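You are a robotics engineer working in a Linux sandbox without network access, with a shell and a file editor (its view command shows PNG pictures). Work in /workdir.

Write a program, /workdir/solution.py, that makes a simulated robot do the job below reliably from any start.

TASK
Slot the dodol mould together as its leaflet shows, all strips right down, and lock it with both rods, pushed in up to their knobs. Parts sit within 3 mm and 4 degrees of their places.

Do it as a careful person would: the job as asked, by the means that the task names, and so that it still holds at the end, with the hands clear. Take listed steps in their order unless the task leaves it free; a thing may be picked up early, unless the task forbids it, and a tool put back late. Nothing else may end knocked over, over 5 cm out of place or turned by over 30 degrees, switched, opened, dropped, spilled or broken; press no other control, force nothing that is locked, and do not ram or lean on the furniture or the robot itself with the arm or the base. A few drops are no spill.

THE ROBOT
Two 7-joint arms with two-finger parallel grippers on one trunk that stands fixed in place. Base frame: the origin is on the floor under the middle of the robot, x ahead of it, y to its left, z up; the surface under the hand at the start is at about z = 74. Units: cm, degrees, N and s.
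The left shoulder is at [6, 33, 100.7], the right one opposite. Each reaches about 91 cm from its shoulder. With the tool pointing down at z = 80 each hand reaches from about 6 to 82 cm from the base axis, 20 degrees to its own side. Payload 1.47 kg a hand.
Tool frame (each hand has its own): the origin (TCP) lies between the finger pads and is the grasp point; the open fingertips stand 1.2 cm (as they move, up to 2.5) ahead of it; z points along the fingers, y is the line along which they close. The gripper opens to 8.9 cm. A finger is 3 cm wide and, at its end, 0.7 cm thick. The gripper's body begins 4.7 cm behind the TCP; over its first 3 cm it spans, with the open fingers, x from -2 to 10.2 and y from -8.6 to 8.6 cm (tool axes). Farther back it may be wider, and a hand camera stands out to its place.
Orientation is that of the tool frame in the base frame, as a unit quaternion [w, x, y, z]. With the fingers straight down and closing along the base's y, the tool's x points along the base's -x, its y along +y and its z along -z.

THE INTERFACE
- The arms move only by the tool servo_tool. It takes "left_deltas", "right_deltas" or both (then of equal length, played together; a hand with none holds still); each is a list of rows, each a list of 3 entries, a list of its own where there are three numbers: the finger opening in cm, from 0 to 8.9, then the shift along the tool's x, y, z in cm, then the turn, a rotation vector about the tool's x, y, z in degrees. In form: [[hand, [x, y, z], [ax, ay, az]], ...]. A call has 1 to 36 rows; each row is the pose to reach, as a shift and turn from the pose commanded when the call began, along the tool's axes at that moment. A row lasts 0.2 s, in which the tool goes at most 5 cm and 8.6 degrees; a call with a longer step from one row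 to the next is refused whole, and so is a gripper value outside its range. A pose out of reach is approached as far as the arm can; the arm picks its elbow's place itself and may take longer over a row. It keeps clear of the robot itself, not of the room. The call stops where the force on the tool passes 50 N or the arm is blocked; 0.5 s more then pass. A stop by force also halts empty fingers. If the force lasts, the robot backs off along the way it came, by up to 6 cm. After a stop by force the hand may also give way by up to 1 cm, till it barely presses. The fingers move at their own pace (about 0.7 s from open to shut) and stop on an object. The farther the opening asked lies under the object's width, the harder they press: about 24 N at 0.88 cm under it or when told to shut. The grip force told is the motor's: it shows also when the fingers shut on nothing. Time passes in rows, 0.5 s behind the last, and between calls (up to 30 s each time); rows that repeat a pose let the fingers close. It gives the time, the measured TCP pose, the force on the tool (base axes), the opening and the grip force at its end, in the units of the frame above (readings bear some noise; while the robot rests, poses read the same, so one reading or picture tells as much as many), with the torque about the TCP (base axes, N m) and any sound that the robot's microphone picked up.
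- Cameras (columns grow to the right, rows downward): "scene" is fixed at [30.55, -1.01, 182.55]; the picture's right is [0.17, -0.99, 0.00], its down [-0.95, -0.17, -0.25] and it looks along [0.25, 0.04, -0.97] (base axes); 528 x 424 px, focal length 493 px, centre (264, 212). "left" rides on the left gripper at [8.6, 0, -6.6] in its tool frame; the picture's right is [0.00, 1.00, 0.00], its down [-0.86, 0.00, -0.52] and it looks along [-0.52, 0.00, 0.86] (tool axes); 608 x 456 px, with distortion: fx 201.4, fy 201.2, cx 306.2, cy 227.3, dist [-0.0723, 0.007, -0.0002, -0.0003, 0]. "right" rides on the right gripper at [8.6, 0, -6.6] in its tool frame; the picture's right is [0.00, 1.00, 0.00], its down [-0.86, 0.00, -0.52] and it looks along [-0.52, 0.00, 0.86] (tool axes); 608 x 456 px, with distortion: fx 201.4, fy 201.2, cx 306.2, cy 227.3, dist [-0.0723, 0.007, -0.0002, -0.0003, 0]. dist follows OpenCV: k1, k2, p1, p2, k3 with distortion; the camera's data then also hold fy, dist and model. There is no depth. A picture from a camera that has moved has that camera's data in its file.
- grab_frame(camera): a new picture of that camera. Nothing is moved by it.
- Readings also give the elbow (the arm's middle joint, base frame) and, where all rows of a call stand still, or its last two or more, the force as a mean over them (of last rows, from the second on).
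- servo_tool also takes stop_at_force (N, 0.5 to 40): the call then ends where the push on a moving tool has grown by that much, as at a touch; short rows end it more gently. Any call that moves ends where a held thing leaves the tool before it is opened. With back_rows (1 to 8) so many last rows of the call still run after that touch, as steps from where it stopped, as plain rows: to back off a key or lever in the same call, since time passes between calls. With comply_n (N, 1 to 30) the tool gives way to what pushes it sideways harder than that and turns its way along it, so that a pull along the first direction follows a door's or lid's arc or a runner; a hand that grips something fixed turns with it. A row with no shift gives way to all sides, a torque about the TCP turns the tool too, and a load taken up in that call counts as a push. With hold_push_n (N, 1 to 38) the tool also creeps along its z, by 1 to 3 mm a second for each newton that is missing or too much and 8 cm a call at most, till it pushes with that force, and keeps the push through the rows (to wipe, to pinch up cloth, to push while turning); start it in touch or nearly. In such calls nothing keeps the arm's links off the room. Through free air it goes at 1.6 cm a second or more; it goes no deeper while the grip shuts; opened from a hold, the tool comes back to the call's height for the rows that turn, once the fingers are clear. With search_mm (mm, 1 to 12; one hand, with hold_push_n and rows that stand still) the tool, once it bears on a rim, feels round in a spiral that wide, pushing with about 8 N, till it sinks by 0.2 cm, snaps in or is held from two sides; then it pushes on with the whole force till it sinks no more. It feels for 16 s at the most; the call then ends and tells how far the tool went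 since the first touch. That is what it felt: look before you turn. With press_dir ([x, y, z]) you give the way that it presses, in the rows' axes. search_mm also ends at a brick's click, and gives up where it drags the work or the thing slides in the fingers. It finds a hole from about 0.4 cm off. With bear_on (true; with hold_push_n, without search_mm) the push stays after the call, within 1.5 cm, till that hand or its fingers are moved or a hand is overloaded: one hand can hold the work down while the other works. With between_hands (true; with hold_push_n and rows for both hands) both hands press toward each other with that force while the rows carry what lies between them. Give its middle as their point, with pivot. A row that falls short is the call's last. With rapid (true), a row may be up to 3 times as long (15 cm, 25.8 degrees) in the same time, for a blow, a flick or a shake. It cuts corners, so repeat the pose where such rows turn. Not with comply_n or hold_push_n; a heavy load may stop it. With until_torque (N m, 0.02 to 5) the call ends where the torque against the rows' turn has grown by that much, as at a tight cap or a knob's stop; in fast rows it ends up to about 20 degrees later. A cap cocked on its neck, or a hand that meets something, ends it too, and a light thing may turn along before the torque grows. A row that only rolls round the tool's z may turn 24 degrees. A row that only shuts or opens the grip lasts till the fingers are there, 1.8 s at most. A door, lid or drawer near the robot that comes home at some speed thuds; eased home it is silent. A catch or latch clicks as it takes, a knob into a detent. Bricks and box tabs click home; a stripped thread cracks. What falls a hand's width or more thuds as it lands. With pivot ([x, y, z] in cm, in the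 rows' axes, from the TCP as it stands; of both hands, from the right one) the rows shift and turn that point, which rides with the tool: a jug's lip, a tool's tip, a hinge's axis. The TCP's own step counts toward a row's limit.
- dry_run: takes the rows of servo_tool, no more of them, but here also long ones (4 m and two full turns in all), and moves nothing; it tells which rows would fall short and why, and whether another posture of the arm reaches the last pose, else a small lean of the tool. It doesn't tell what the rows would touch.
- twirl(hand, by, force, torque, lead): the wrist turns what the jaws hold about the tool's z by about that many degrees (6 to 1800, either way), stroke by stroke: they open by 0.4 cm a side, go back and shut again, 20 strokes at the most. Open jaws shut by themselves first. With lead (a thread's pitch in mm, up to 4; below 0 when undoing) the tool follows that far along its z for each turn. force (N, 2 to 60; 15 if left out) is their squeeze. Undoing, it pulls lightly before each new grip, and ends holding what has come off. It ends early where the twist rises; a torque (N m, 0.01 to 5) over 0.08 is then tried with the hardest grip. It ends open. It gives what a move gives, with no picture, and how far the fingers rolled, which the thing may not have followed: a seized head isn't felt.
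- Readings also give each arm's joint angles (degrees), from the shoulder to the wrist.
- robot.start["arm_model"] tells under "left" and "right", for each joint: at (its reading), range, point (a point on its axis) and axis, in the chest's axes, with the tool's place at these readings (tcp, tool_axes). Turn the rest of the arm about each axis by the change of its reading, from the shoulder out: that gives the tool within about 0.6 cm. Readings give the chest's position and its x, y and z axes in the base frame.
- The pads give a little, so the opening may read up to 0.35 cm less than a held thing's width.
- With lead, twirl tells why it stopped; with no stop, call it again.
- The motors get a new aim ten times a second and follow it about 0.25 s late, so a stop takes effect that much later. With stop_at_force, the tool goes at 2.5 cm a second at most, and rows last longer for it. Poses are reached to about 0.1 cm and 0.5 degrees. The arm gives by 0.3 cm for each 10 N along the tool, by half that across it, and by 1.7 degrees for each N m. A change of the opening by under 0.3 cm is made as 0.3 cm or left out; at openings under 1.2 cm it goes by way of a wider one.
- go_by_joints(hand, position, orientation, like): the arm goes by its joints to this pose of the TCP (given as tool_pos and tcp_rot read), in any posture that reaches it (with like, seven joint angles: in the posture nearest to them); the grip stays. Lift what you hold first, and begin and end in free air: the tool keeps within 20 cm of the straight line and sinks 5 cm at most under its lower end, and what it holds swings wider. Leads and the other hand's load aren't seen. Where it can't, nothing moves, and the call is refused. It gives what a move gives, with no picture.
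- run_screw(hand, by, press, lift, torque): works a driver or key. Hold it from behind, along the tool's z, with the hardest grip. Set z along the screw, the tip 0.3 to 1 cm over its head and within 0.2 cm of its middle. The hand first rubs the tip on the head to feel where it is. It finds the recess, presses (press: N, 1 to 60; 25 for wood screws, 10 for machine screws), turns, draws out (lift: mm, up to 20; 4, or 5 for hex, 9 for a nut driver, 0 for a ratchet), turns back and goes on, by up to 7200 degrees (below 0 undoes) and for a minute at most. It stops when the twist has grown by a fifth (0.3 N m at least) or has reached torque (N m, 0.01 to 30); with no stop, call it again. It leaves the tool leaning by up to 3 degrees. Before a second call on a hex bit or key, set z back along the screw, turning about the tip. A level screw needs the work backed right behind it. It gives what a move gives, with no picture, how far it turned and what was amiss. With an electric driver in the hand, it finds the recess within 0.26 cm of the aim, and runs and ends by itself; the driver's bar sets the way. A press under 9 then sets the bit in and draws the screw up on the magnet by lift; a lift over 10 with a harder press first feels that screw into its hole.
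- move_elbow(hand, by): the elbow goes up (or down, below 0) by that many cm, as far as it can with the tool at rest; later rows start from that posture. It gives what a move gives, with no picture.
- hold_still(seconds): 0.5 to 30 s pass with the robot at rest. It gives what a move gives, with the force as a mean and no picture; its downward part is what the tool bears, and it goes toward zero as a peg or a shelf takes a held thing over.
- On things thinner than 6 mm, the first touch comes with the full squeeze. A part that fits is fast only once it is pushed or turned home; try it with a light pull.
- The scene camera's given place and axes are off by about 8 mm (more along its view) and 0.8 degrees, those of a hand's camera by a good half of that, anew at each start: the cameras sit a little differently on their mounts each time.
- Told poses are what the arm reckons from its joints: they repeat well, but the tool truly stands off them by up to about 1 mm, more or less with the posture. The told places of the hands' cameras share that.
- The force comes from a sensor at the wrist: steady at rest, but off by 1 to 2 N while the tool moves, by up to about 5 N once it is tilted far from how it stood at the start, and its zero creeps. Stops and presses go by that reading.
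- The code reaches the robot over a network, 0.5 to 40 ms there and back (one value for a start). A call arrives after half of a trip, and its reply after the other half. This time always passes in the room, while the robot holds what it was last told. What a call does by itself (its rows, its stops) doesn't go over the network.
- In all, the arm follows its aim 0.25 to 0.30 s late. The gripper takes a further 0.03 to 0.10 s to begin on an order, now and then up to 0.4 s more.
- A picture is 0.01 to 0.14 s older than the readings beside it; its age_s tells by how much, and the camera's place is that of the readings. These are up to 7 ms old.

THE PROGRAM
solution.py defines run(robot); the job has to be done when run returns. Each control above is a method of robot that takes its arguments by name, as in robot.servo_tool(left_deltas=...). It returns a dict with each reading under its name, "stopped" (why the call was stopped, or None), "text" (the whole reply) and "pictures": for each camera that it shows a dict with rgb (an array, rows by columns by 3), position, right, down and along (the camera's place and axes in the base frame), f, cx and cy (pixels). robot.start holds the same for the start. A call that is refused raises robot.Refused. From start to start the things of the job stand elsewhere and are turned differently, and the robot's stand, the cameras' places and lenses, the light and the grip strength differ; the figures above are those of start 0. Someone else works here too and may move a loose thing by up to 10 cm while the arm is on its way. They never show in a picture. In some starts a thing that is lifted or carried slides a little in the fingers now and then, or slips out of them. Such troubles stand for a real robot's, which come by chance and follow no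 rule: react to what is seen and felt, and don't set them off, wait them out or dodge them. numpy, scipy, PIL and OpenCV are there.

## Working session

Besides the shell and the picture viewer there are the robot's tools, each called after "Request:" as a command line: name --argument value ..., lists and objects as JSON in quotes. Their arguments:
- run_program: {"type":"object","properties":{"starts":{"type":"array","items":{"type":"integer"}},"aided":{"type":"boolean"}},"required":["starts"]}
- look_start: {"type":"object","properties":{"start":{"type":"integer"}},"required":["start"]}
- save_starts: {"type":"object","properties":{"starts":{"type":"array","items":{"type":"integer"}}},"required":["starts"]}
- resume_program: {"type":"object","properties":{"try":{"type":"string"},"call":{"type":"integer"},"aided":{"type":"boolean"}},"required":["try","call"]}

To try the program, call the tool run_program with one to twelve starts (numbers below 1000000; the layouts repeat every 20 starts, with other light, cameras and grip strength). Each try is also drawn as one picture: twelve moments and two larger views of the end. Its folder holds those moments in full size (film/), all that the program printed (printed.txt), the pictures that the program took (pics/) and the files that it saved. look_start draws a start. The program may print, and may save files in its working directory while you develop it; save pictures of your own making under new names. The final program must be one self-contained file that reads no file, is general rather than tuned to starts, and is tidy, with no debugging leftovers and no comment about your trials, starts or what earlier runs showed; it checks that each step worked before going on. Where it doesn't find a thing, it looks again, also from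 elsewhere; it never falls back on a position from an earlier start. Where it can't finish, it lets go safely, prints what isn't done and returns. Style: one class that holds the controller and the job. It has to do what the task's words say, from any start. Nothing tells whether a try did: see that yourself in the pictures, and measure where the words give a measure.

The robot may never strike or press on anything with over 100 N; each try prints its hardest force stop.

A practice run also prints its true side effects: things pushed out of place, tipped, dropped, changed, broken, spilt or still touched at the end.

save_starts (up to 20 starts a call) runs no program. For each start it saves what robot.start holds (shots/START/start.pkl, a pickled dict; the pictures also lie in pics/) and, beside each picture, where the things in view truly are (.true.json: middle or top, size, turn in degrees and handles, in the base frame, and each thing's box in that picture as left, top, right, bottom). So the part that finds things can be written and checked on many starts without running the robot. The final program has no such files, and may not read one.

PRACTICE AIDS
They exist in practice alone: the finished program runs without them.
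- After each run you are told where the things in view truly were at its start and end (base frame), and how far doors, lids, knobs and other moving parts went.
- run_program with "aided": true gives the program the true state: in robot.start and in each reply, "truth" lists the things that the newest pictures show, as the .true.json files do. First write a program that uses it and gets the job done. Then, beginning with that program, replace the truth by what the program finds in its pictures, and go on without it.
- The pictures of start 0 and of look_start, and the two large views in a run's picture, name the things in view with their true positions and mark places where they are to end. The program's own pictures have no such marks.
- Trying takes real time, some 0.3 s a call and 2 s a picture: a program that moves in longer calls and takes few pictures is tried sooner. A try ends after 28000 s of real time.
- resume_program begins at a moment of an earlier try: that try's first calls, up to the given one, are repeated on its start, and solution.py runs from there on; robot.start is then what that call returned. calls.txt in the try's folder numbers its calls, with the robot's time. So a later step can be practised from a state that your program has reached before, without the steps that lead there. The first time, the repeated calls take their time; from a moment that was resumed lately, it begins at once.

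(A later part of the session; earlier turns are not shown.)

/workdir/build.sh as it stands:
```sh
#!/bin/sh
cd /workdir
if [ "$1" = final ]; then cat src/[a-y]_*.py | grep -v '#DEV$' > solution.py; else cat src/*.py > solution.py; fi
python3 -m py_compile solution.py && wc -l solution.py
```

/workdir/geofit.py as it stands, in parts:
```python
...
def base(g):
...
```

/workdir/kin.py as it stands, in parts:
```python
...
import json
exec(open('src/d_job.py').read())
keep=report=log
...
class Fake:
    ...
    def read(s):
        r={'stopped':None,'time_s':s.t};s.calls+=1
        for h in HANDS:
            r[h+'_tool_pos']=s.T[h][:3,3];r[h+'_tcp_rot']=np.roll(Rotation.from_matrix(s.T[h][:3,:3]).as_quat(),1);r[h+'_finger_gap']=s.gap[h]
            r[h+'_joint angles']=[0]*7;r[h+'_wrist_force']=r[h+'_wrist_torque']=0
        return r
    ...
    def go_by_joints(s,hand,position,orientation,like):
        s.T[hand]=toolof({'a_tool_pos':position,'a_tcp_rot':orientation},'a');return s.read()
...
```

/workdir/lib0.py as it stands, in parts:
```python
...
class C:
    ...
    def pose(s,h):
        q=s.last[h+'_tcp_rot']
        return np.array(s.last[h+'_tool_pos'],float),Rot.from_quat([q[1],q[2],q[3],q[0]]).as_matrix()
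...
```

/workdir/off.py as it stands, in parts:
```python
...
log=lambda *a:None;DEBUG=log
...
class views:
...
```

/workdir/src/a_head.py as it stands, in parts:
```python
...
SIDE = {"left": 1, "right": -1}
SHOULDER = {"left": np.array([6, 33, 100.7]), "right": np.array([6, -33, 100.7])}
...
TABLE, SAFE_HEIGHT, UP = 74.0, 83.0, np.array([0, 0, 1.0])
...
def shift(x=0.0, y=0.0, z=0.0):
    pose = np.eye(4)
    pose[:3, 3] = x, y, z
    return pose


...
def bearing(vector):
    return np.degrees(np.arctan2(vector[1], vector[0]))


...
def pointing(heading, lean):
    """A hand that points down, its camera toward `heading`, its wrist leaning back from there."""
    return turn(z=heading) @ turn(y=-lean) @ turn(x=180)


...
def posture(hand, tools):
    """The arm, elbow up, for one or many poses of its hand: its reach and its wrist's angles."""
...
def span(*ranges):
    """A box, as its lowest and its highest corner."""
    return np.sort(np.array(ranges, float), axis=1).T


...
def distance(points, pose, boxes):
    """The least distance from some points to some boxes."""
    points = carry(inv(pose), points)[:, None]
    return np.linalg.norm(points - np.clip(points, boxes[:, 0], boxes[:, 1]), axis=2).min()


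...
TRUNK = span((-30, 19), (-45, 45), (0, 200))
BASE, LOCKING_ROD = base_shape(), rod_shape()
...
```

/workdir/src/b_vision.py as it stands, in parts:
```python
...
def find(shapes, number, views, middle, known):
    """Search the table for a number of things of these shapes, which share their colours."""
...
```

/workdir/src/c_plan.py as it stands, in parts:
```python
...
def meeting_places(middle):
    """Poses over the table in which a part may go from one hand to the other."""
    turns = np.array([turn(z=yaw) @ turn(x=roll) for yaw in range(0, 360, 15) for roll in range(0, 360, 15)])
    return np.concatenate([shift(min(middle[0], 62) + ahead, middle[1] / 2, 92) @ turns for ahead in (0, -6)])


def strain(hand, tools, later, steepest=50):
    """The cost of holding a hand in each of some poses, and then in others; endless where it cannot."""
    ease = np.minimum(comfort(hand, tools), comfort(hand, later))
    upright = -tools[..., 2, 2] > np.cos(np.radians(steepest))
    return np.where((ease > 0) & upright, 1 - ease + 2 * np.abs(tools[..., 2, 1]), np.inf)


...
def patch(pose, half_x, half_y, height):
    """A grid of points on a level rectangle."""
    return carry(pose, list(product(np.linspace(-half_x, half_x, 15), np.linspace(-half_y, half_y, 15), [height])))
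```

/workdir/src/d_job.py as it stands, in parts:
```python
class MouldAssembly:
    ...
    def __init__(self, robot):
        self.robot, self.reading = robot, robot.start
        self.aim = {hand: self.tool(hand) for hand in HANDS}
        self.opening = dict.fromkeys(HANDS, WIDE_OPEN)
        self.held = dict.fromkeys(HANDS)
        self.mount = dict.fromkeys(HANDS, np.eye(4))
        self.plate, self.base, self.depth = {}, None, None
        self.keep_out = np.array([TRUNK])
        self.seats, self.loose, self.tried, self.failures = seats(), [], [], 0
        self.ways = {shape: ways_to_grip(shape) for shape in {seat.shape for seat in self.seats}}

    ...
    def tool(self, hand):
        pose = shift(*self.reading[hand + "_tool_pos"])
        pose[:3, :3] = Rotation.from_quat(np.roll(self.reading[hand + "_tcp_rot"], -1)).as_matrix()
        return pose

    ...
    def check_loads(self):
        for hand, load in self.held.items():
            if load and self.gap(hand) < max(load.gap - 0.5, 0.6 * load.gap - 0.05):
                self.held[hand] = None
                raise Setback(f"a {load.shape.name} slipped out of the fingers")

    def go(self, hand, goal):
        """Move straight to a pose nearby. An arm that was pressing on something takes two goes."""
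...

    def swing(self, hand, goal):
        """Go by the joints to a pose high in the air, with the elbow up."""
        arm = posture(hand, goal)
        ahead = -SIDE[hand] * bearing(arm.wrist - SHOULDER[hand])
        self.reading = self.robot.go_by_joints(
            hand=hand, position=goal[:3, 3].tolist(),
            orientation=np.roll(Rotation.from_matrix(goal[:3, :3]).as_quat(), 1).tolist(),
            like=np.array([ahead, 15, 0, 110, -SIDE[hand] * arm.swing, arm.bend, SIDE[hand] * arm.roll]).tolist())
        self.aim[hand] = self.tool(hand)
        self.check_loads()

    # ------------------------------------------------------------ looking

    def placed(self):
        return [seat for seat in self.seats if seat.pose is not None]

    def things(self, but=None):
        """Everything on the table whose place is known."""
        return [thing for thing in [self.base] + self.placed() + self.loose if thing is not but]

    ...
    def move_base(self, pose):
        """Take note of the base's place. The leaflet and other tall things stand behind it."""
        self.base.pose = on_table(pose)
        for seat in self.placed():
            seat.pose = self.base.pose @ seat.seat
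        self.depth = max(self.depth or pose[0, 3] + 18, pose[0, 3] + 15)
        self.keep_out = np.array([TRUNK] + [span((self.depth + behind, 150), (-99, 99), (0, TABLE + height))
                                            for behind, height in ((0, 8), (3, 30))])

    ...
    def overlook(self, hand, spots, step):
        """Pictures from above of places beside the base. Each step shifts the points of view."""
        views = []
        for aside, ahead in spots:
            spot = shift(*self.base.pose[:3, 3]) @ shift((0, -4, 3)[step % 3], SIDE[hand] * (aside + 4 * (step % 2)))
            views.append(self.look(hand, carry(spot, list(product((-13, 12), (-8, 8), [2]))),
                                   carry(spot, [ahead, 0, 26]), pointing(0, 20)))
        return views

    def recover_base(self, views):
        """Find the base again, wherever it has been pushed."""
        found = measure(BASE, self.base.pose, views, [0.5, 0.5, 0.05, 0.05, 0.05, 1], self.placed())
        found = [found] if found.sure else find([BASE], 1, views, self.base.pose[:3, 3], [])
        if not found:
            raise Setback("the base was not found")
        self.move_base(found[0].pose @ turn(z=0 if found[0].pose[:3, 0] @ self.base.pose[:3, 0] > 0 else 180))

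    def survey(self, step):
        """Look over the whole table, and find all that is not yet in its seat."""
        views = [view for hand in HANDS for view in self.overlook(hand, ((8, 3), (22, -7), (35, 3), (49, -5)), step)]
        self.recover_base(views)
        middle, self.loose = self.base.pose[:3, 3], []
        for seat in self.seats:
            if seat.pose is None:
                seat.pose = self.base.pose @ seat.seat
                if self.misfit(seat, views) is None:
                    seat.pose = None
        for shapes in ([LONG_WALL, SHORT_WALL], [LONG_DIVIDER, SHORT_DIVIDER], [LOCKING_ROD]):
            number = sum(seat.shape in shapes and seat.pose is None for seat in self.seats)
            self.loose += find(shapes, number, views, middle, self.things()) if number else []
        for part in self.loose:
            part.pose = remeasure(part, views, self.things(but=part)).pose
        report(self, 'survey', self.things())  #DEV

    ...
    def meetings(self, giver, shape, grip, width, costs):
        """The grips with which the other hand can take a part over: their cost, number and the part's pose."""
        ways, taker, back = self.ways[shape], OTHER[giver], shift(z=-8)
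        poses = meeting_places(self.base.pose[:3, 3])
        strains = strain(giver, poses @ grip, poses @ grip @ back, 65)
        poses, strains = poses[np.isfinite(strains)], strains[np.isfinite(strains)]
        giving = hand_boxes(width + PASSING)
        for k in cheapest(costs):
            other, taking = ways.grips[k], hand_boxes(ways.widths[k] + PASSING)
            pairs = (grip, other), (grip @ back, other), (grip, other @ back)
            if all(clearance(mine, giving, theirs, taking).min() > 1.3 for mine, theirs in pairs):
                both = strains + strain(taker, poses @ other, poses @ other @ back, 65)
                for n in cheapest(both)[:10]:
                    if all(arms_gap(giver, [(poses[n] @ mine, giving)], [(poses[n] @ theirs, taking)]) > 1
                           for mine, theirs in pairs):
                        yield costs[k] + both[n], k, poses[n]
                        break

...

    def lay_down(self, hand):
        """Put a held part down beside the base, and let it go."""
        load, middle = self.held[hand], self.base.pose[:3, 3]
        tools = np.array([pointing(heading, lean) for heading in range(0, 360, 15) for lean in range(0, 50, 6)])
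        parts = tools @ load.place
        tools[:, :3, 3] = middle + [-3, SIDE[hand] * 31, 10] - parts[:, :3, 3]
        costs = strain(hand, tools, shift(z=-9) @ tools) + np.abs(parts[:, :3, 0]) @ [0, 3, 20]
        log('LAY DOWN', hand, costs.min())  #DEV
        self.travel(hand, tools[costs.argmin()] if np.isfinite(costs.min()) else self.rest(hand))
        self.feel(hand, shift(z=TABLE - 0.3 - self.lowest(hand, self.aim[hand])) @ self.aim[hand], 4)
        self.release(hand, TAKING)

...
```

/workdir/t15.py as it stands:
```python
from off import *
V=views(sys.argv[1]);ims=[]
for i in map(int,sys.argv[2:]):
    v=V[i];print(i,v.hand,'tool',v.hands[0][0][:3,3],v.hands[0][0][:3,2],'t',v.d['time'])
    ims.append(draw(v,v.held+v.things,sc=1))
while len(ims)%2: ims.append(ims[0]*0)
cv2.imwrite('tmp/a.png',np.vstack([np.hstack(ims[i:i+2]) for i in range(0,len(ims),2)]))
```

```bash
cd /workdir && python3 - <<'E'
p='src/d_job.py';s=open(p).read()
a=s.index('    def swing(self, hand, goal):');b=s.index('    # ------------------------------------------------------------ looking')
s=s[:a]+'''    def swing(self, hand, goal):
        """Go by the joints to a pose high in the air, elbow up. Where no way is found, shift the elbow."""
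        arm, rotation = posture(hand, goal), np.roll(Rotation.from_matrix(goal[:3, :3]).as_quat(), 1)
        ahead = -SIDE[hand] * bearing(arm.wrist - SHOULDER[hand])
        like = np.array([ahead, 15, 0, 110, -SIDE[hand] * arm.swing, arm.bend, SIDE[hand] * arm.roll])
        for lift in (-6, 6):
            try:
                self.reading = self.robot.go_by_joints(
                    hand=hand, position=goal[:3, 3].tolist(), orientation=rotation.tolist(), like=like.tolist())
                break
            except self.robot.Refused:
                log('REFUSED swing')  #DEV
                self.reading = self.robot.move_elbow(hand=hand, by=lift)
        self.aim[hand] = self.tool(hand)
        self.check_loads()

'''+s[b:]
a=s.index('    def lay_down(self, hand):');b=s.index("        log('LAY DOWN'")
s=s[:a]+'''    def lay_down(self, hand):
        """Put a held part down in the freest place beside the base, and let it go."""
        load = self.held[hand]
        spot = max((shift(-3, SIDE[hand] * aside, 2) @ self.base.pose[:, 3] for aside in range(20, 47, 2)),
                   key=lambda spot: min(distance(patch(shift(*spot[:3]), 12, 1, 0), thing.pose, thing.shape.boxes)
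                                        for thing in self.things()).clip(0, 6))
        tools = np.array([pointing(heading, lean) for heading in range(0, 360, 15) for lean in range(0, 50, 6)])
        parts = tools @ load.place
        tools[:, :3, 3] = spot[:3] + 8 * UP - parts[:, :3, 3]
        costs = strain(hand, tools, shift(z=-9) @ tools) + np.abs(parts[:, :3, 0]) @ [0, 3, 20]
'''+s[b:]
open(p,'w').write(s)
E
./build.sh; grep -h "survey rod" runs/01[89]*/log.txt | awk '{for(i=1;i<=NF;i++) if($i=="share" && $(i+1)>0) printf "%s ",$(i+1)}'; echo; cat > t25.py <<'E'
from off import *
import re
V=views('019_start45');vs=[V[i] for i in range(14,22)]
th=V[22].things;known=[t for t in th if t.shape is not LOCKING_ROD]
def DEBUG(tries):
    for t in tries:print(t.pose[:3,3],'%.0f'%bearing(t.pose[:,0]),t.count,'%.2f %.2f'%(t.share,t.coloured),t.sure)
find([LOCKING_ROD],2,vs,th[0].pose[:3,3],known)
for v in vs:v.tinted=v.image
find([LOCKING_ROD],2,vs,th[0].pose[:3,3],known)
E
python3 t25.py
```

```text
1680 solution.py
0.53 0.50 0.57 0.55 0.54 0.52 0.59 0.56 0.54 0.50 0.58 0.51 0.54 0.52 0.56 0.54 0.54 0.53 0.55 0.54 0.68 0.53 0.52 0.55 0.56 0.57 0.55 0.57 0.58 0.48 0.49 0.59 0.57 0.59 0.58 0.62 0.60 0.54 0.51 0.57 0.57 0.49 0.57 0.56 0.53 0.56 0.53 0.61 0.57 0.62 0.58 0.63 0.61 
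```

```bash
cd /workdir && sed -i 's/^def DEBUG(tries):/import off\ndef dbg(tries):/; s/^find(\[LOCKING_ROD\],2,vs,th\[0\].pose\[:3,3\],known)$/off.DEBUG=dbg;print(len(find([LOCKING_ROD],2,vs,th[0].pose[:3,3],known)))/' t25.py && python3 t25.py; python3 t15.py 019_start45 15 16
```

```text
[55.5  35.92 75.09] 3 336 0.52 0.50 False
[56.6  32.52 75.81] 2 321 0.49 0.91 True
[34.47 24.45 77.97] -141 375 0.18 0.47 False
1
[56.46 35.97 75.11] 3 326 0.57 0.56 True
[56.6  32.51 75.92] 3 321 0.51 0.87 True
[33.76 23.92 77.71] -141 377 0.17 0.47 False
2
15 left tool [37.59 33.49 91.42] [ 0.06  0.25 -0.97] t 99.6
16 left tool [42.64 52.87 91.41] [ 0.26 -0.   -0.97] t 105.6
```

View /workdir/tmp/a.png

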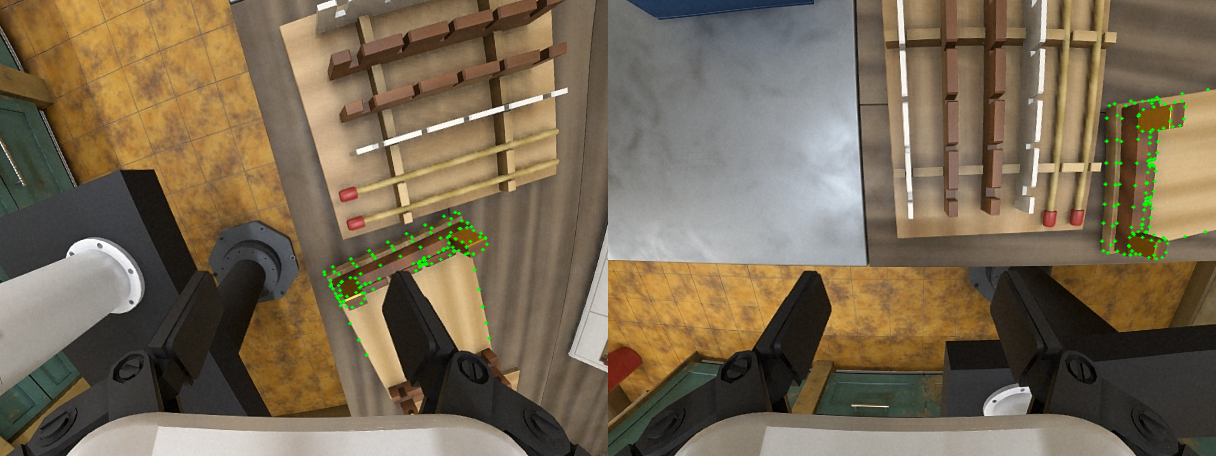

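```bash
cd /workdir && python3 - <<'E'
p='src/d_job.py';s=open(p).read()
s=s.replace('''        self.depth = max(self.depth or pose[0, 3] + 18, pose[0, 3] + 15)
        self.keep_out = np.array([TRUNK] + [span((self.depth + behind, 150), (-99, 99), (0, TABLE + height))
                                            for behind, height in ((0, 8), (3, 30))])''','''        if self.middle is None:
            self.middle = self.base.pose[:3, 3].copy()
        back = max(self.middle[0] + 18, pose[0, 3] + 15)
        self.keep_out = np.array([TRUNK] + [span((back + behind, 150), (-99, 99), (0, TABLE + height))
                                            for behind, height in ((0, 8), (3, 30))])''')
s=s.replace('''"""Take note of the base's place. The leaflet and other tall things stand behind it."""''','''"""Take note of the base's place. Where it first stood is the table's middle, with tall things behind."""''')
s=s.replace("self.plate, self.base, self.depth = {}, None, None","self.plate, self.base, self.middle = {}, None, None")
s=s.replace("poses = meeting_places(self.base.pose[:3, 3])","poses = meeting_places(self.middle)")
s=s.replace('''            spot = shift(*self.base.pose[:3, 3]) @ shift((0, -4, 3)[step % 3], SIDE[hand] * (aside + 4 * (step % 2)))''','''            spot = shift(*self.middle) @ shift((0, -4, 3)[step % 3], SIDE[hand] * (aside + 4 * (step % 2)))''')
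s=s.replace('''"""Pictures from above of places beside the base.''','''"""Pictures from above of places along the table.''')
s=s.replace("find([BASE], 1, views, self.base.pose[:3, 3], [])","find([BASE], 1, views, self.middle, [])")
s=s.replace("        middle, self.loose = self.base.pose[:3, 3], []\n","        self.loose = []\n").replace("self.loose += find(shapes, number, views, middle, self.things())","self.loose += find(shapes, number, views, self.middle, self.things())")
s=s.replace('''        spot = max((shift(-3, SIDE[hand] * aside, 2) @ self.base.pose[:, 3] for aside in range(20, 47, 2)),
                   key=lambda spot: min(distance(patch(shift(*spot[:3]), 12, 1, 0), thing.pose, thing.shape.boxes)
                                        for thing in self.things()).clip(0, 6))''','''        spot = max((self.middle + [-3, SIDE[hand] * aside, 0] for aside in range(20, 47, 2)), key=lambda spot: min(
            6, *(distance(patch(shift(*spot), 12, 1, 2), thing.pose, thing.shape.boxes) for thing in self.things())))''')
s=s.replace("tools[:, :3, 3] = spot[:3] + 8 * UP - parts[:, :3, 3]","tools[:, :3, 3] = spot + 10 * UP - parts[:, :3, 3]")
open(p,'w').write(s)
E
./build.sh; grep -n "self.depth" src/*.py; python3 kin.py 11 31 13 17 2>&1 | paste - - | cut -c1-330
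```

```text
1681 solution.py
11 [49.  9.] 4 cpu13 t591 calls251 n12 gap3.9 L(0,0) L(0,15) L(0,0) L(0,15) L(0,0) L(0,0)>R(5,15)[30,61] L(0,0) R(0,0) R(0,0) L(4,0)>R(-14,12)[0,12] L(4,0)>R(-14,12)[0,12]	     [] []
31 [52.  5.] 7 cpu11 t596 calls250 n12 gap3.0 L(0,0) L(0,0) L(0,0) L(0,0) L(0,0) L(-2,0)>R(5,0)[60,30] L(0,0) R(0,0) R(0,0) L(4,0)>R(-14,12)[0,12] L(4,0)>R(-14,12)[0,12]	     [] []
13 [70. -2.] 6 cpu10 t703 calls288 n12 gap4.4 L(0,0)>R(7,0)[60,30]>L(-5,36)[45,55] L(0,0) L(-3,12) L(0,15) R(-5,0) DRAG R(0,0)>L(-5,15)[60,33] R(-0,12) R(-0,12) R(-0,12) L(4,0)>R(-14,12)[0,12] L(4,0)>R(-14,12)[0,12]	     ['s5 Setback: a short wall had to be drawn into the open'] ['s4 R65', 's5 R65']
17 [69.  8.] 5 cpu10 t621 calls259 n12 gap3.6 L(-3,12) L(0,0) L(0,0) L(0,0) R(0,0)>L(7,0)[60,30]>R(-5,15)[30,61] R(-5,0) L(-5,12) R(-0,12) R(-0,12) L(4,0)>R(-14,12)[0,12] L(2,0)>R(-15,24)[0,24]	     [] []
```

Request:
run_program --starts '[52,54,55,56,58,59,41,44,48,51]' --aided true

```text
start 52: the program ran to its end; ended at 910 s after 392 calls; force stops 0; side effects: none; picture: runs/022_start52/film.png
truly, at the start (base frame, cm): mould base middle [56.2, 12.9, 77.5], turned -82.0 degrees; long divider middle [50.3, 53.4, 76.9], turned 0.0 degrees; long mould wall middle [50.3, 48.9, 76.9], turned 0.0 degrees; long mould wall middle [50.3, 44.4, 76.9], turned 0.0 degrees; long divider middle [50.3, 40.4, 76.9], turned 0.0 degrees; short divider middle [54.4, -8.3, 76.9], turned -1.0 degrees; short mould wall middle [54.3, -12.9, 76.9], turned -1.0 degrees; short divider middle [54.2, -17.5, 76.9], turned -1.0 degrees; short mould wall middle [54.1, -22.1, 76.9], turned -1.0 degrees; short divider middle [54.0, -26.7, 76.9], turned -1.0 degrees; locking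 rod middle [50.4, 36.1, 75.6], turned 180.0 degrees; locking rod middle [50.4, 32.4, 75.6], turned 180.0 degrees; mould strip board middle [54.2, -17.5, 75.1], turned -91.0 degrees; mould rod board middle [50.3, 42.9, 75.1], turned -90.0 degrees
truly, at the end (base frame, cm): mould base middle [56.3, 12.9, 77.5], turned -82.0 degrees; long divider middle [54.0, 12.6, 77.5], turned -82.0 degrees; long mould wall middle [63.2, 13.9, 77.5], turned -82.0 degrees; long mould wall middle [49.3, 11.9, 77.5], turned -82.0 degrees; long divider middle [58.5, 13.2, 77.5], turned -82.0 degrees; short divider middle [54.4, -8.2, 76.9], turned -1.0 degrees; short mould wall middle [55.0, 22.0, 77.5], turned 8.0 degrees; short divider middle [54.2, -17.4, 76.9], turned -1.0 degrees; short mould wall middle [54.7, -20.9, 76.7], turned 1.0 degrees; short divider middle [54.1, -26.6, 76.9], turned -1.0 degrees; locking rod middle [50.3, 36.6, 75.6], turned 179.0 degrees; locking rod middle [50.3, 32.9, 75.6], turned 180.0 degrees; mould rod board middle [50.4, 43.4, 75.1], turned -91.0 degrees; stirrer pan middle [73.0, -46.5, 77.6], turned -90.0 degrees; mould strip board middle [54.2, -17.4, 75.1], turned -91.0 degrees; gear arm middle [61.5, -75.9, 78.6], turned -90.0 degrees
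Setback: a long divider slipped out of the fingers
Setback: a long divider slipped out of the fingers
Setback: a short wall slipped out of the fingers
Setback: a short wall had to be drawn into the open
Setback: a short wall had to be drawn into the open
Setback: a short wall had to be drawn into the open
Setback: a short wall had to be drawn into the open
Setback: a short wall had to be drawn into the open
Setback: a short wall had to be drawn into the open
Not in place: short wall, short divider, short divider, short divider, rod, rod

start 54: the program ran to its end; ended at 866 s after 472 calls; force stops 0; side effects: none; picture: runs/022_start54/film.png
truly, at the start (base frame, cm): mould base middle [64.6, 7.2, 77.5], turned -86.0 degrees; long divider middle [63.6, 49.3, 76.9], turned 0.0 degrees; long mould wall middle [63.5, 44.8, 76.9], turned 0.0 degrees; long mould wall middle [63.5, 40.3, 76.9], turned 0.0 degrees; long divider middle [63.5, 36.3, 76.9], turned 0.0 degrees; short divider middle [63.7, -13.5, 76.9], turned 2.0 degrees; short mould wall middle [63.8, -18.1, 76.9], turned 2.0 degrees; short divider middle [63.9, -22.7, 76.9], turned 2.0 degrees; short mould wall middle [64.1, -27.3, 76.9], turned 2.0 degrees; short divider middle [64.2, -31.9, 76.9], turned 2.0 degrees; locking rod middle [63.5, 32.0, 75.6], turned 180.0 degrees; locking rod middle [63.5, 28.3, 75.6], turned 180.0 degrees; gear arm middle [71.5, -80.9, 78.6], turned -90.0 degrees; mould rod board middle [63.5, 38.8, 75.1], turned -90.0 degrees
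truly, at the end (base frame, cm): mould base middle [64.6, 7.3, 77.5], turned -86.0 degrees; long divider middle [62.4, 7.1, 77.5], turned -86.0 degrees; long mould wall middle [71.7, 7.8, 77.5], turned -86.0 degrees; long mould wall middle [57.7, 6.8, 77.5], turned -86.0 degrees; long divider middle [66.9, 7.4, 77.5], turned -86.0 degrees; short divider middle [64.4, 11.8, 77.5], turned 4.0 degrees; short mould wall middle [65.3, -1.9, 77.5], turned 4.0 degrees; short divider middle [64.7, 7.3, 77.5], turned 4.0 degrees; short mould wall middle [64.1, 16.5, 77.5], turned -176.0 degrees; short divider middle [65.0, 2.8, 77.5], turned 4.0 degrees; locking rod middle [71.8, 6.6, 79.6], turned -86.0 degrees; locking rod middle [57.7, 5.7, 79.6], turned -86.0 degrees; mould rod board middle [63.5, 38.7, 75.1], turned -91.0 degrees; mould strip board middle [63.9, -22.8, 75.1], turned -88.0 degrees; stirrer pan middle [83.0, -51.5, 77.6], turned -90.0 degrees; blue syrup pan middle [84.0, 68.0, 77.7], turned 0.0 degrees
Setback: a long wall slipped out of the fingers
Setback: a short divider slipped out of the fingers
The mould is slotted together and locked.

start 55: the program ran to its end; ended at 966 s after 502 calls; force stops 0; side effects: none; picture: runs/022_start55/film.png
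truly, at the start (base frame, cm): mould base middle [56.9, -1.8, 77.5], turned -97.0 degrees; long divider middle [52.0, 38.0, 76.9], turned 0.0 degrees; long mould wall middle [52.9, 41.2, 75.7], turned -2.0 degrees; long mould wall middle [52.0, 29.0, 76.9], turned 0.0 degrees; long divider middle [52.0, 25.0, 76.9], turned 0.0 degrees; short divider middle [51.7, -22.3, 76.9], turned -3.0 degrees; short mould wall middle [51.5, -26.8, 76.9], turned -3.0 degrees; short divider middle [51.3, -31.4, 76.9], turned -3.0 degrees; short mould wall middle [51.1, -36.0, 76.9], turned -3.0 degrees; short divider middle [50.9, -40.6, 76.9], turned -3.0 degrees; locking rod middle [52.0, 20.7, 75.6], turned 180.0 degrees; locking rod middle [52.0, 17.0, 75.6], turned 180.0 degrees; mould strip board middle [51.3, -31.4, 75.1], turned -93.0 degrees; stirrer pan middle [73.0, -61.5, 77.6], turned -90.0 degrees; mould rod board middle [52.0, 27.5, 75.1], turned -90.0 degrees; mould leaflet middle [83.9, -4.6, 87.3], turned -89.0 degrees
truly, at the end (base frame, cm): mould base middle [56.9, -1.8, 77.5], turned -97.0 degrees; long divider middle [54.7, -1.6, 77.5], turned -97.0 degrees; long mould wall middle [63.9, -2.6, 77.5], turned 83.0 degrees; long mould wall middle [50.0, -1.0, 77.5], turned -97.0 degrees; long divider middle [59.2, -2.1, 77.5], turned -97.0 degrees; short divider middle [57.5, 2.7, 77.5], turned -6.0 degrees; short mould wall middle [55.9, -11.0, 77.5], turned -7.0 degrees; short divider middle [56.5, -6.3, 77.5], turned -6.0 degrees; short mould wall middle [58.0, 7.4, 77.5], turned -6.0 degrees; short divider middle [57.0, -1.8, 77.5], turned -6.0 degrees; locking rod middle [49.9, -2.1, 79.6], turned -97.0 degrees; locking rod middle [63.8, -3.8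, 79.6], turned -97.0 degrees; mould strip board middle [51.3, -31.3, 75.1], turned -93.0 degrees; mould rod board middle [52.0, 27.5, 75.1], turned -90.0 degrees; blue syrup pan middle [74.0, 58.0, 77.7], turned 0.0 degrees; stirrer pan middle [73.0, -61.5, 77.6], turned -90.0 degrees
Setback: a long wall slipped out of the fingers
Setback: a long wall slipped out of the fingers
Setback: a short wall slipped out of the fingers
The mould is slotted together and locked.

start 56: the program ran to its end; ended at 734 s after 417 calls; force stops 0; side effects: none; picture: runs/022_start56/film.png
truly, at the start (base frame, cm): mould base middle [59.1, 3.4, 77.5], turned -87.0 degrees; long divider middle [56.1, 43.2, 76.9], turned 1.0 degrees; long mould wall middle [56.2, 38.7, 76.9], turned 1.0 degrees; long mould wall middle [56.3, 34.2, 76.9], turned 1.0 degrees; long divider middle [56.4, 30.2, 76.9], turned 1.0 degrees; short divider middle [59.1, -18.5, 76.9], turned 5.0 degrees; short mould wall middle [59.5, -23.1, 76.9], turned 5.0 degrees; short divider middle [59.9, -27.7, 76.9], turned 5.0 degrees; short mould wall middle [60.3, -32.2, 76.9], turned 5.0 degrees; short divider middle [60.6, -36.8, 76.9], turned 5.0 degrees; locking rod middle [56.5, 25.9, 75.6], turned -179.0 degrees; locking rod middle [56.6, 22.2, 75.6], turned -179.0 degrees; mould strip board middle [59.9, -27.7, 75.1], turned -85.0 degrees; mould rod board middle [56.3, 32.7, 75.1], turned -89.0 degrees; mould leaflet middle [88.3, 0.3, 87.3], turned -75.0 degrees; stirrer pan middle [78.0, -56.5, 77.6], turned -90.0 degrees
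truly, at the end (base frame, cm): mould base middle [59.1, 3.4, 77.5], turned -87.0 degrees; long divider middle [56.9, 3.2, 77.5], turned -87.0 degrees; long mould wall middle [52.2, 3.0, 77.5], turned -87.0 degrees; long mould wall middle [66.1, 3.8, 77.5], turned -87.0 degrees; long divider middle [61.4, 3.5, 77.5], turned -87.0 degrees; short divider middle [59.5, -1.1, 77.5], turned 4.0 degrees; short mould wall middle [59.7, -5.9, 77.5], turned 4.0 degrees; short divider middle [58.9, 7.9, 77.5], turned 4.0 degrees; short mould wall middle [58.6, 12.6, 77.5], turned -177.0 degrees; short divider middle [59.2, 3.4, 77.5], turned 3.0 degrees; locking rod middle [66.2, 2.6, 79.6], turned -86.0 degrees; locking rod middle [52.1, 1.8, 79.6], turned -87.0 degrees; mould rod board middle [56.3, 32.7, 75.1], turned -89.0 degrees; mould strip board middle [59.9, -27.7, 75.1], turned -85.0 degrees; stirrer pan middle [78.0, -56.5, 77.6], turned -90.0 degrees; blue syrup pan middle [79.0, 63.0, 77.7], turned 0.0 degrees
The mould is slotted together and locked.

start 58: the program ran to its end; ended at 797 s after 445 calls; force stops 0; side effects: none; picture: runs/022_start58/film.png
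truly, at the start (base frame, cm): mould base middle [58.8, 7.7, 77.5], turned -88.0 degrees; long divider middle [57.0, 48.0, 76.9], turned 0.0 degrees; long mould wall middle [51.5, 51.0, 75.7], turned -180.0 degrees; long mould wall middle [57.0, 39.0, 76.9], turned 0.0 degrees; long divider middle [57.0, 35.0, 76.9], turned 0.0 degrees; short divider middle [55.2, -12.2, 76.9], turned 3.0 degrees; short mould wall middle [62.4, -16.4, 76.8], turned 2.0 degrees; short divider middle [55.6, -21.3, 76.9], turned 3.0 degrees; short mould wall middle [54.0, -38.0, 75.7], turned -170.0 degrees; short divider middle [56.1, -30.5, 76.9], turned 3.0 degrees; locking rod middle [57.0, 30.7, 75.6], turned -180.0 degrees; locking rod middle [57.0, 27.0, 75.6], turned -180.0 degrees; mould strip board middle [55.6, -21.4, 75.1], turned -87.0 degrees; mould rod board middle [57.0, 37.5, 75.1], turned -90.0 degrees
truly, at the end (base frame, cm): mould base middle [58.8, 7.7, 77.5], turned -88.0 degrees; long divider middle [56.5, 7.7, 77.5], turned -88.0 degrees; long mould wall middle [51.8, 7.5, 77.5], turned 92.0 degrees; long mould wall middle [65.8, 8.0, 77.5], turned -88.0 degrees; long divider middle [61.0, 7.8, 77.5], turned -88.0 degrees; short divider middle [58.7, 12.2, 77.5], turned 2.0 degrees; short mould wall middle [59.1, -1.5, 77.5], turned 2.0 degrees; short divider middle [59.0, 3.3, 77.5], turned 2.0 degrees; short mould wall middle [58.5, 17.0, 77.5], turned 2.0 degrees; short divider middle [58.8, 7.8, 77.5], turned 2.0 degrees; locking rod middle [65.8, 6.8, 79.6], turned -88.0 degrees; locking rod middle [51.8, 6.3, 79.6], turned -88.0 degrees; mould rod board middle [57.0, 37.1, 75.1], turned -90.0 degrees; stirrer pan middle [78.0, -51.5, 77.6], turned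 -90.0 degrees; mould strip board middle [55.6, -20.2, 75.1], turned -87.0 degrees; blue syrup pan middle [79.0, 68.0, 77.7], turned 0.0 degrees
Setback: the fingers did not get down round the long wall
The mould is slotted together and locked.

start 59: the program ran to its end; ended at 750 s after 413 calls; force stops 0; side effects: none; picture: runs/022_start59/film.png
truly, at the start (base frame, cm): mould base middle [59.8, 12.8, 77.5], turned -87.0 degrees; long divider middle [57.0, 53.0, 76.9], turned 0.0 degrees; long mould wall middle [60.5, 56.1, 75.7], turned -2.0 degrees; long mould wall middle [57.0, 44.0, 76.9], turned 0.0 degrees; long divider middle [57.0, 40.0, 76.9], turned 0.0 degrees; short divider middle [55.8, -7.2, 76.9], turned 0.0 degrees; short mould wall middle [51.4, -32.3, 75.7], turned -173.0 degrees; short divider middle [55.8, -16.4, 76.9], turned 0.0 degrees; short mould wall middle [55.7, -21.0, 76.9], turned 0.0 degrees; short divider middle [55.7, -25.6, 76.9], turned 0.0 degrees; locking rod middle [57.0, 35.7, 75.6], turned -180.0 degrees; locking rod middle [57.0, 32.0, 75.6], turned -180.0 degrees; mould strip board middle [55.8, -16.4, 75.1], turned -90.0 degrees; mould rod board middle [57.0, 42.5, 75.1], turned -90.0 degrees; mould leaflet middle [90.7, 12.2, 87.3], turned -101.0 degrees; stirrer pan middle [78.0, -46.5, 77.6], turned -90.0 degrees
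truly, at the end (base frame, cm): mould base middle [59.8, 12.8, 77.5], turned -87.0 degrees; long divider middle [57.5, 12.7, 77.5], turned -87.0 degrees; long mould wall middle [52.8, 12.4, 77.5], turned -87.0 degrees; long mould wall middle [66.8, 13.2, 77.5], turned -87.0 degrees; long divider middle [62.0, 12.9, 77.5], turned -87.0 degrees; short divider middle [59.5, 17.3, 77.5], turned 3.0 degrees; short mould wall middle [60.4, 3.6, 77.5], turned -176.0 degrees; short divider middle [59.8, 12.8, 77.5], turned -177.0 degrees; short mould wall middle [59.3, 22.0, 77.5], turned -177.0 degrees; short divider middle [60.1, 8.3, 77.5], turned 4.0 degrees; locking rod middle [52.9, 11.2, 79.6], turned -86.0 degrees; locking rod middle [66.8, 12.1, 79.6], turned -87.0 degrees; mould rod board middle [57.0, 42.5, 75.1], turned -90.0 degrees; stirrer pan middle [78.0, -46.5, 77.6], turned -90.0 degrees; mould strip board middle [55.8, -16.4, 75.1], turned -90.0 degrees; gear arm middle [66.5, -75.9, 78.6], turned -90.0 degrees
The mould is slotted together and locked.

start 41: the program ran to its end; ended at 767 s after 423 calls; force stops 0; side effects: none; picture: runs/022_start41/film.png
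truly, at the start (base frame, cm): mould base middle [66.9, 2.2, 77.5], turned -88.0 degrees; long divider middle [63.4, 43.0, 76.9], turned 4.0 degrees; long mould wall middle [63.7, 38.6, 76.9], turned 4.0 degrees; long mould wall middle [64.0, 34.1, 76.9], turned 4.0 degrees; long divider middle [64.3, 30.1, 76.9], turned 4.0 degrees; short divider middle [62.0, -17.3, 76.9], turned 0.0 degrees; short mould wall middle [56.0, -40.8, 75.7], turned 3.0 degrees; short divider middle [62.0, -26.5, 76.9], turned 0.0 degrees; short mould wall middle [62.0, -31.1, 76.9], turned 0.0 degrees; short divider middle [62.0, -35.7, 76.9], turned 0.0 degrees; locking rod middle [64.6, 25.8, 75.6], turned -176.0 degrees; locking rod middle [64.8, 22.1, 75.6], turned -176.0 degrees; mould strip board middle [62.0, -26.5, 75.1], turned -90.0 degrees
truly, at the end (base frame, cm): mould base middle [66.9, 2.2, 77.5], turned -88.0 degrees; long divider middle [69.2, 2.3, 77.5], turned 92.0 degrees; long mould wall middle [73.9, 2.5, 77.5], turned 92.0 degrees; long mould wall middle [59.9, 2.0, 77.5], turned -88.0 degrees; long divider middle [64.7, 2.2, 77.5], turned -88.0 degrees; short divider middle [67.0, 2.3, 77.5], turned 2.0 degrees; short mould wall middle [67.3, -7.0, 77.5], turned 2.0 degrees; short divider middle [67.1, -2.2, 77.5], turned 2.0 degrees; short mould wall middle [66.6, 11.5, 77.5], turned -178.0 degrees; short divider middle [66.8, 6.8, 77.5], turned -178.0 degrees; locking rod middle [74.1, 1.4, 79.6], turned -88.0 degrees; locking rod middle [60.1, 0.8, 79.6], turned -88.0 degrees; mould rod board middle [64.2, 32.3, 75.1], turned -87.0 degrees; mould strip board middle [62.0, -26.4, 75.1], turned -90.0 degrees; stirrer pan middle [83.0, -56.5, 77.6],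 turned -90.0 degrees; blue syrup pan middle [84.0, 63.0, 77.7], turned 0.0 degrees
Setback: the left arm was stopped: stopped in row 21 (left hand): the arm was blocked (arm near the other arm); the commanded pose is now the measured one
The mould is slotted together and locked.

start 44: the program ran to its end; ended at 1048 s after 601 calls; force stops 0; side effects: none; picture: runs/022_start44/film.png
truly, at the start (base frame, cm): mould base middle [65.2, -1.4, 77.5], turned -89.0 degrees; long divider middle [64.2, 38.0, 76.9], turned -1.0 degrees; long mould wall middle [64.2, 33.5, 76.9], turned -1.0 degrees; long mould wall middle [64.1, 29.0, 76.9], turned -1.0 degrees; long divider middle [64.1, 25.0, 76.9], turned -1.0 degrees; short divider middle [63.6, -22.8, 76.9], turned -1.0 degrees; short mould wall middle [55.1, -17.6, 74.5], turned -180.0 degrees; short divider middle [63.5, -32.0, 76.9], turned -1.0 degrees; short mould wall middle [58.6, -47.5, 75.7], turned 5.0 degrees; short divider middle [63.4, -41.2, 76.9], turned -1.0 degrees; locking rod middle [64.1, 20.7, 75.6], turned 179.0 degrees; locking rod middle [64.1, 17.0, 75.6], turned 179.0 degrees; mould rod board middle [64.1, 27.5, 75.1], turned -91.0 degrees; mould strip board middle [63.5, -32.0, 75.1], turned -91.0 degrees
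truly, at the end (base frame, cm): mould base middle [65.1, -1.2, 77.5], turned -90.0 degrees; long divider middle [62.9, -1.1, 77.5], turned -90.0 degrees; long mould wall middle [72.1, -1.2, 77.5], turned 90.0 degrees; long mould wall middle [58.1, -1.1, 77.5], turned -90.0 degrees; long divider middle [67.4, -1.2, 77.5], turned -90.0 degrees; short divider middle [65.2, -1.2, 77.5], turned 0.0 degrees; short mould wall middle [65.1, -10.4, 77.5], turned 0.0 degrees; short divider middle [65.2, 3.3, 77.5], turned 0.0 degrees; short mould wall middle [65.2, 8.1, 77.5], turned 0.0 degrees; short divider middle [65.1, -5.7, 77.5], turned 0.0 degrees; locking rod middle [72.1, -2.4, 79.6], turned -90.0 degrees; locking rod middle [58.1, -2.3, 79.6], turned -90.0 degrees; mould strip board middle [63.5, -32.0, 75.1], turned -91.0 degrees; mould rod board middle [64.1, 27.6, 75.1], turned -91.0 degrees; blue syrup pan middle [84.0, 58.0, 77.7], turned 0.0 degrees; stirrer pan middle [83.0, -61.5, 77.6], turned -90.0 degrees
Setback: a short wall slipped out of the fingers
Setback: the short wall does not go down
Setback: a short wall had to be drawn into the open
The mould is slotted together and locked.

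start 48: the program ran to its end; ended at 756 s after 420 calls; force stops 0; side effects: none; picture: runs/022_start48/film.png
truly, at the start (base frame, cm): mould base middle [68.5, -1.9, 77.5], turned -86.0 degrees; long divider middle [68.6, 38.8, 76.9], turned 4.0 degrees; long mould wall middle [68.9, 34.3, 76.9], turned 4.0 degrees; long mould wall middle [69.1, 29.8, 76.9], turned 4.0 degrees; long divider middle [69.4, 25.8, 76.9], turned 4.0 degrees; short divider middle [67.9, -23.6, 76.9], turned 0.0 degrees; short mould wall middle [61.5, -48.4, 75.7], turned -25.0 degrees; short divider middle [67.9, -32.8, 76.9], turned 0.0 degrees; short mould wall middle [67.9, -37.4, 76.9], turned 0.0 degrees; short divider middle [67.9, -42.0, 76.9], turned 0.0 degrees; locking rod middle [69.7, 21.5, 75.6], turned -176.0 degrees; locking rod middle [69.9, 17.8, 75.6], turned -176.0 degrees; mould strip board middle [67.9, -32.8, 75.1], turned -90.0 degrees
truly, at the end (base frame, cm): mould base middle [68.5, -1.8, 77.5], turned -86.0 degrees; long divider middle [66.3, -2.0, 77.5], turned -86.0 degrees; long mould wall middle [75.5, -1.3, 77.5], turned -86.0 degrees; long mould wall middle [61.6, -2.3, 77.5], turned -86.0 degrees; long divider middle [70.8, -1.6, 77.5], turned -86.0 degrees; short divider middle [68.9, -6.3, 77.5], turned 4.0 degrees; short mould wall middle [67.9, 7.4, 77.5], turned 4.0 degrees; short divider middle [68.6, -1.8, 77.5], turned 4.0 degrees; short mould wall middle [69.3, -11.0, 77.5], turned 4.0 degrees; short divider middle [68.2, 2.7, 77.5], turned 4.0 degrees; locking rod middle [75.7, -2.5, 79.6], turned -86.0 degrees; locking rod middle [61.6, -3.5, 79.6], turned -86.0 degrees; mould strip board middle [67.9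, -32.8, 75.1], turned -90.0 degrees; mould rod board middle [69.2, 28.2, 75.1], turned -86.0 degrees; blue syrup pan middle [89.0, 58.0, 77.7], turned 0.0 degrees; stirrer pan middle [88.0, -61.5, 77.6], turned -90.0 degrees
The mould is slotted together and locked.

start 51: the program ran to its end; ended at 840 s after 462 calls; force stops 0; side effects: none; picture: runs/022_start51/film.png
truly, at the start (base frame, cm): mould base middle [49.2, 8.8, 77.5], turned -86.0 degrees; long divider middle [44.2, 48.7, 76.9], turned 0.0 degrees; long mould wall middle [46.4, 52.1, 75.7], turned 3.0 degrees; long mould wall middle [44.3, 39.7, 76.9], turned 0.0 degrees; long divider middle [44.3, 35.7, 76.9], turned 0.0 degrees; short divider middle [44.9, -13.5, 76.9], turned 11.0 degrees; short mould wall middle [45.8, -18.0, 76.9], turned 11.0 degrees; short divider middle [46.7, -22.5, 76.9], turned 11.0 degrees; short mould wall middle [33.9, -25.6, 74.5], turned -78.0 degrees; short divider middle [48.5, -31.5, 76.9], turned 11.0 degrees; locking rod middle [44.4, 31.4, 75.6], turned -180.0 degrees; locking rod middle [44.4, 27.7, 75.6], turned -180.0 degrees; mould strip board middle [46.7, -22.5, 75.1], turned -79.0 degrees; mould rod board middle [44.3, 38.2, 75.1], turned -89.0 degrees
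truly, at the end (base frame, cm): mould base middle [49.2, 8.8, 77.5], turned -86.0 degrees; long divider middle [51.5, 9.0, 77.5], turned -86.0 degrees; long mould wall middle [56.2, 9.3, 77.5], turned -86.0 degrees; long mould wall middle [42.3, 8.4, 77.5], turned -86.0 degrees; long divider middle [47.0, 8.7, 77.5], turned -86.0 degrees; short divider middle [49.0, 13.3, 77.5], turned 4.0 degrees; short mould wall middle [48.6, 18.1, 77.5], turned 4.0 degrees; short divider middle [49.3, 8.8, 77.5], turned 4.0 degrees; short mould wall middle [49.8, -0.4, 77.5], turned 4.0 degrees; short divider middle [49.5, 4.4, 77.5], turned 4.0 degrees; locking rod middle [42.3, 7.2, 79.6], turned -86.0 degrees; locking rod middle [56.4, 8.1, 79.6], turned -86.0 degrees; stirrer pan middle [68.0, -51.5, 77.6], turned -90.0 degrees; mould rod board middle [44.3, 38.3, 75.1], turned -90.0 degrees; blue syrup pan middle [69.0, 68.0, 77.7], turned 0.0 degrees; mould strip board middle [46.7, -22.5, 75.1], turned -79.0 degrees
Setback: a short wall had to be drawn into the open
The mould is slotted together and locked.
```

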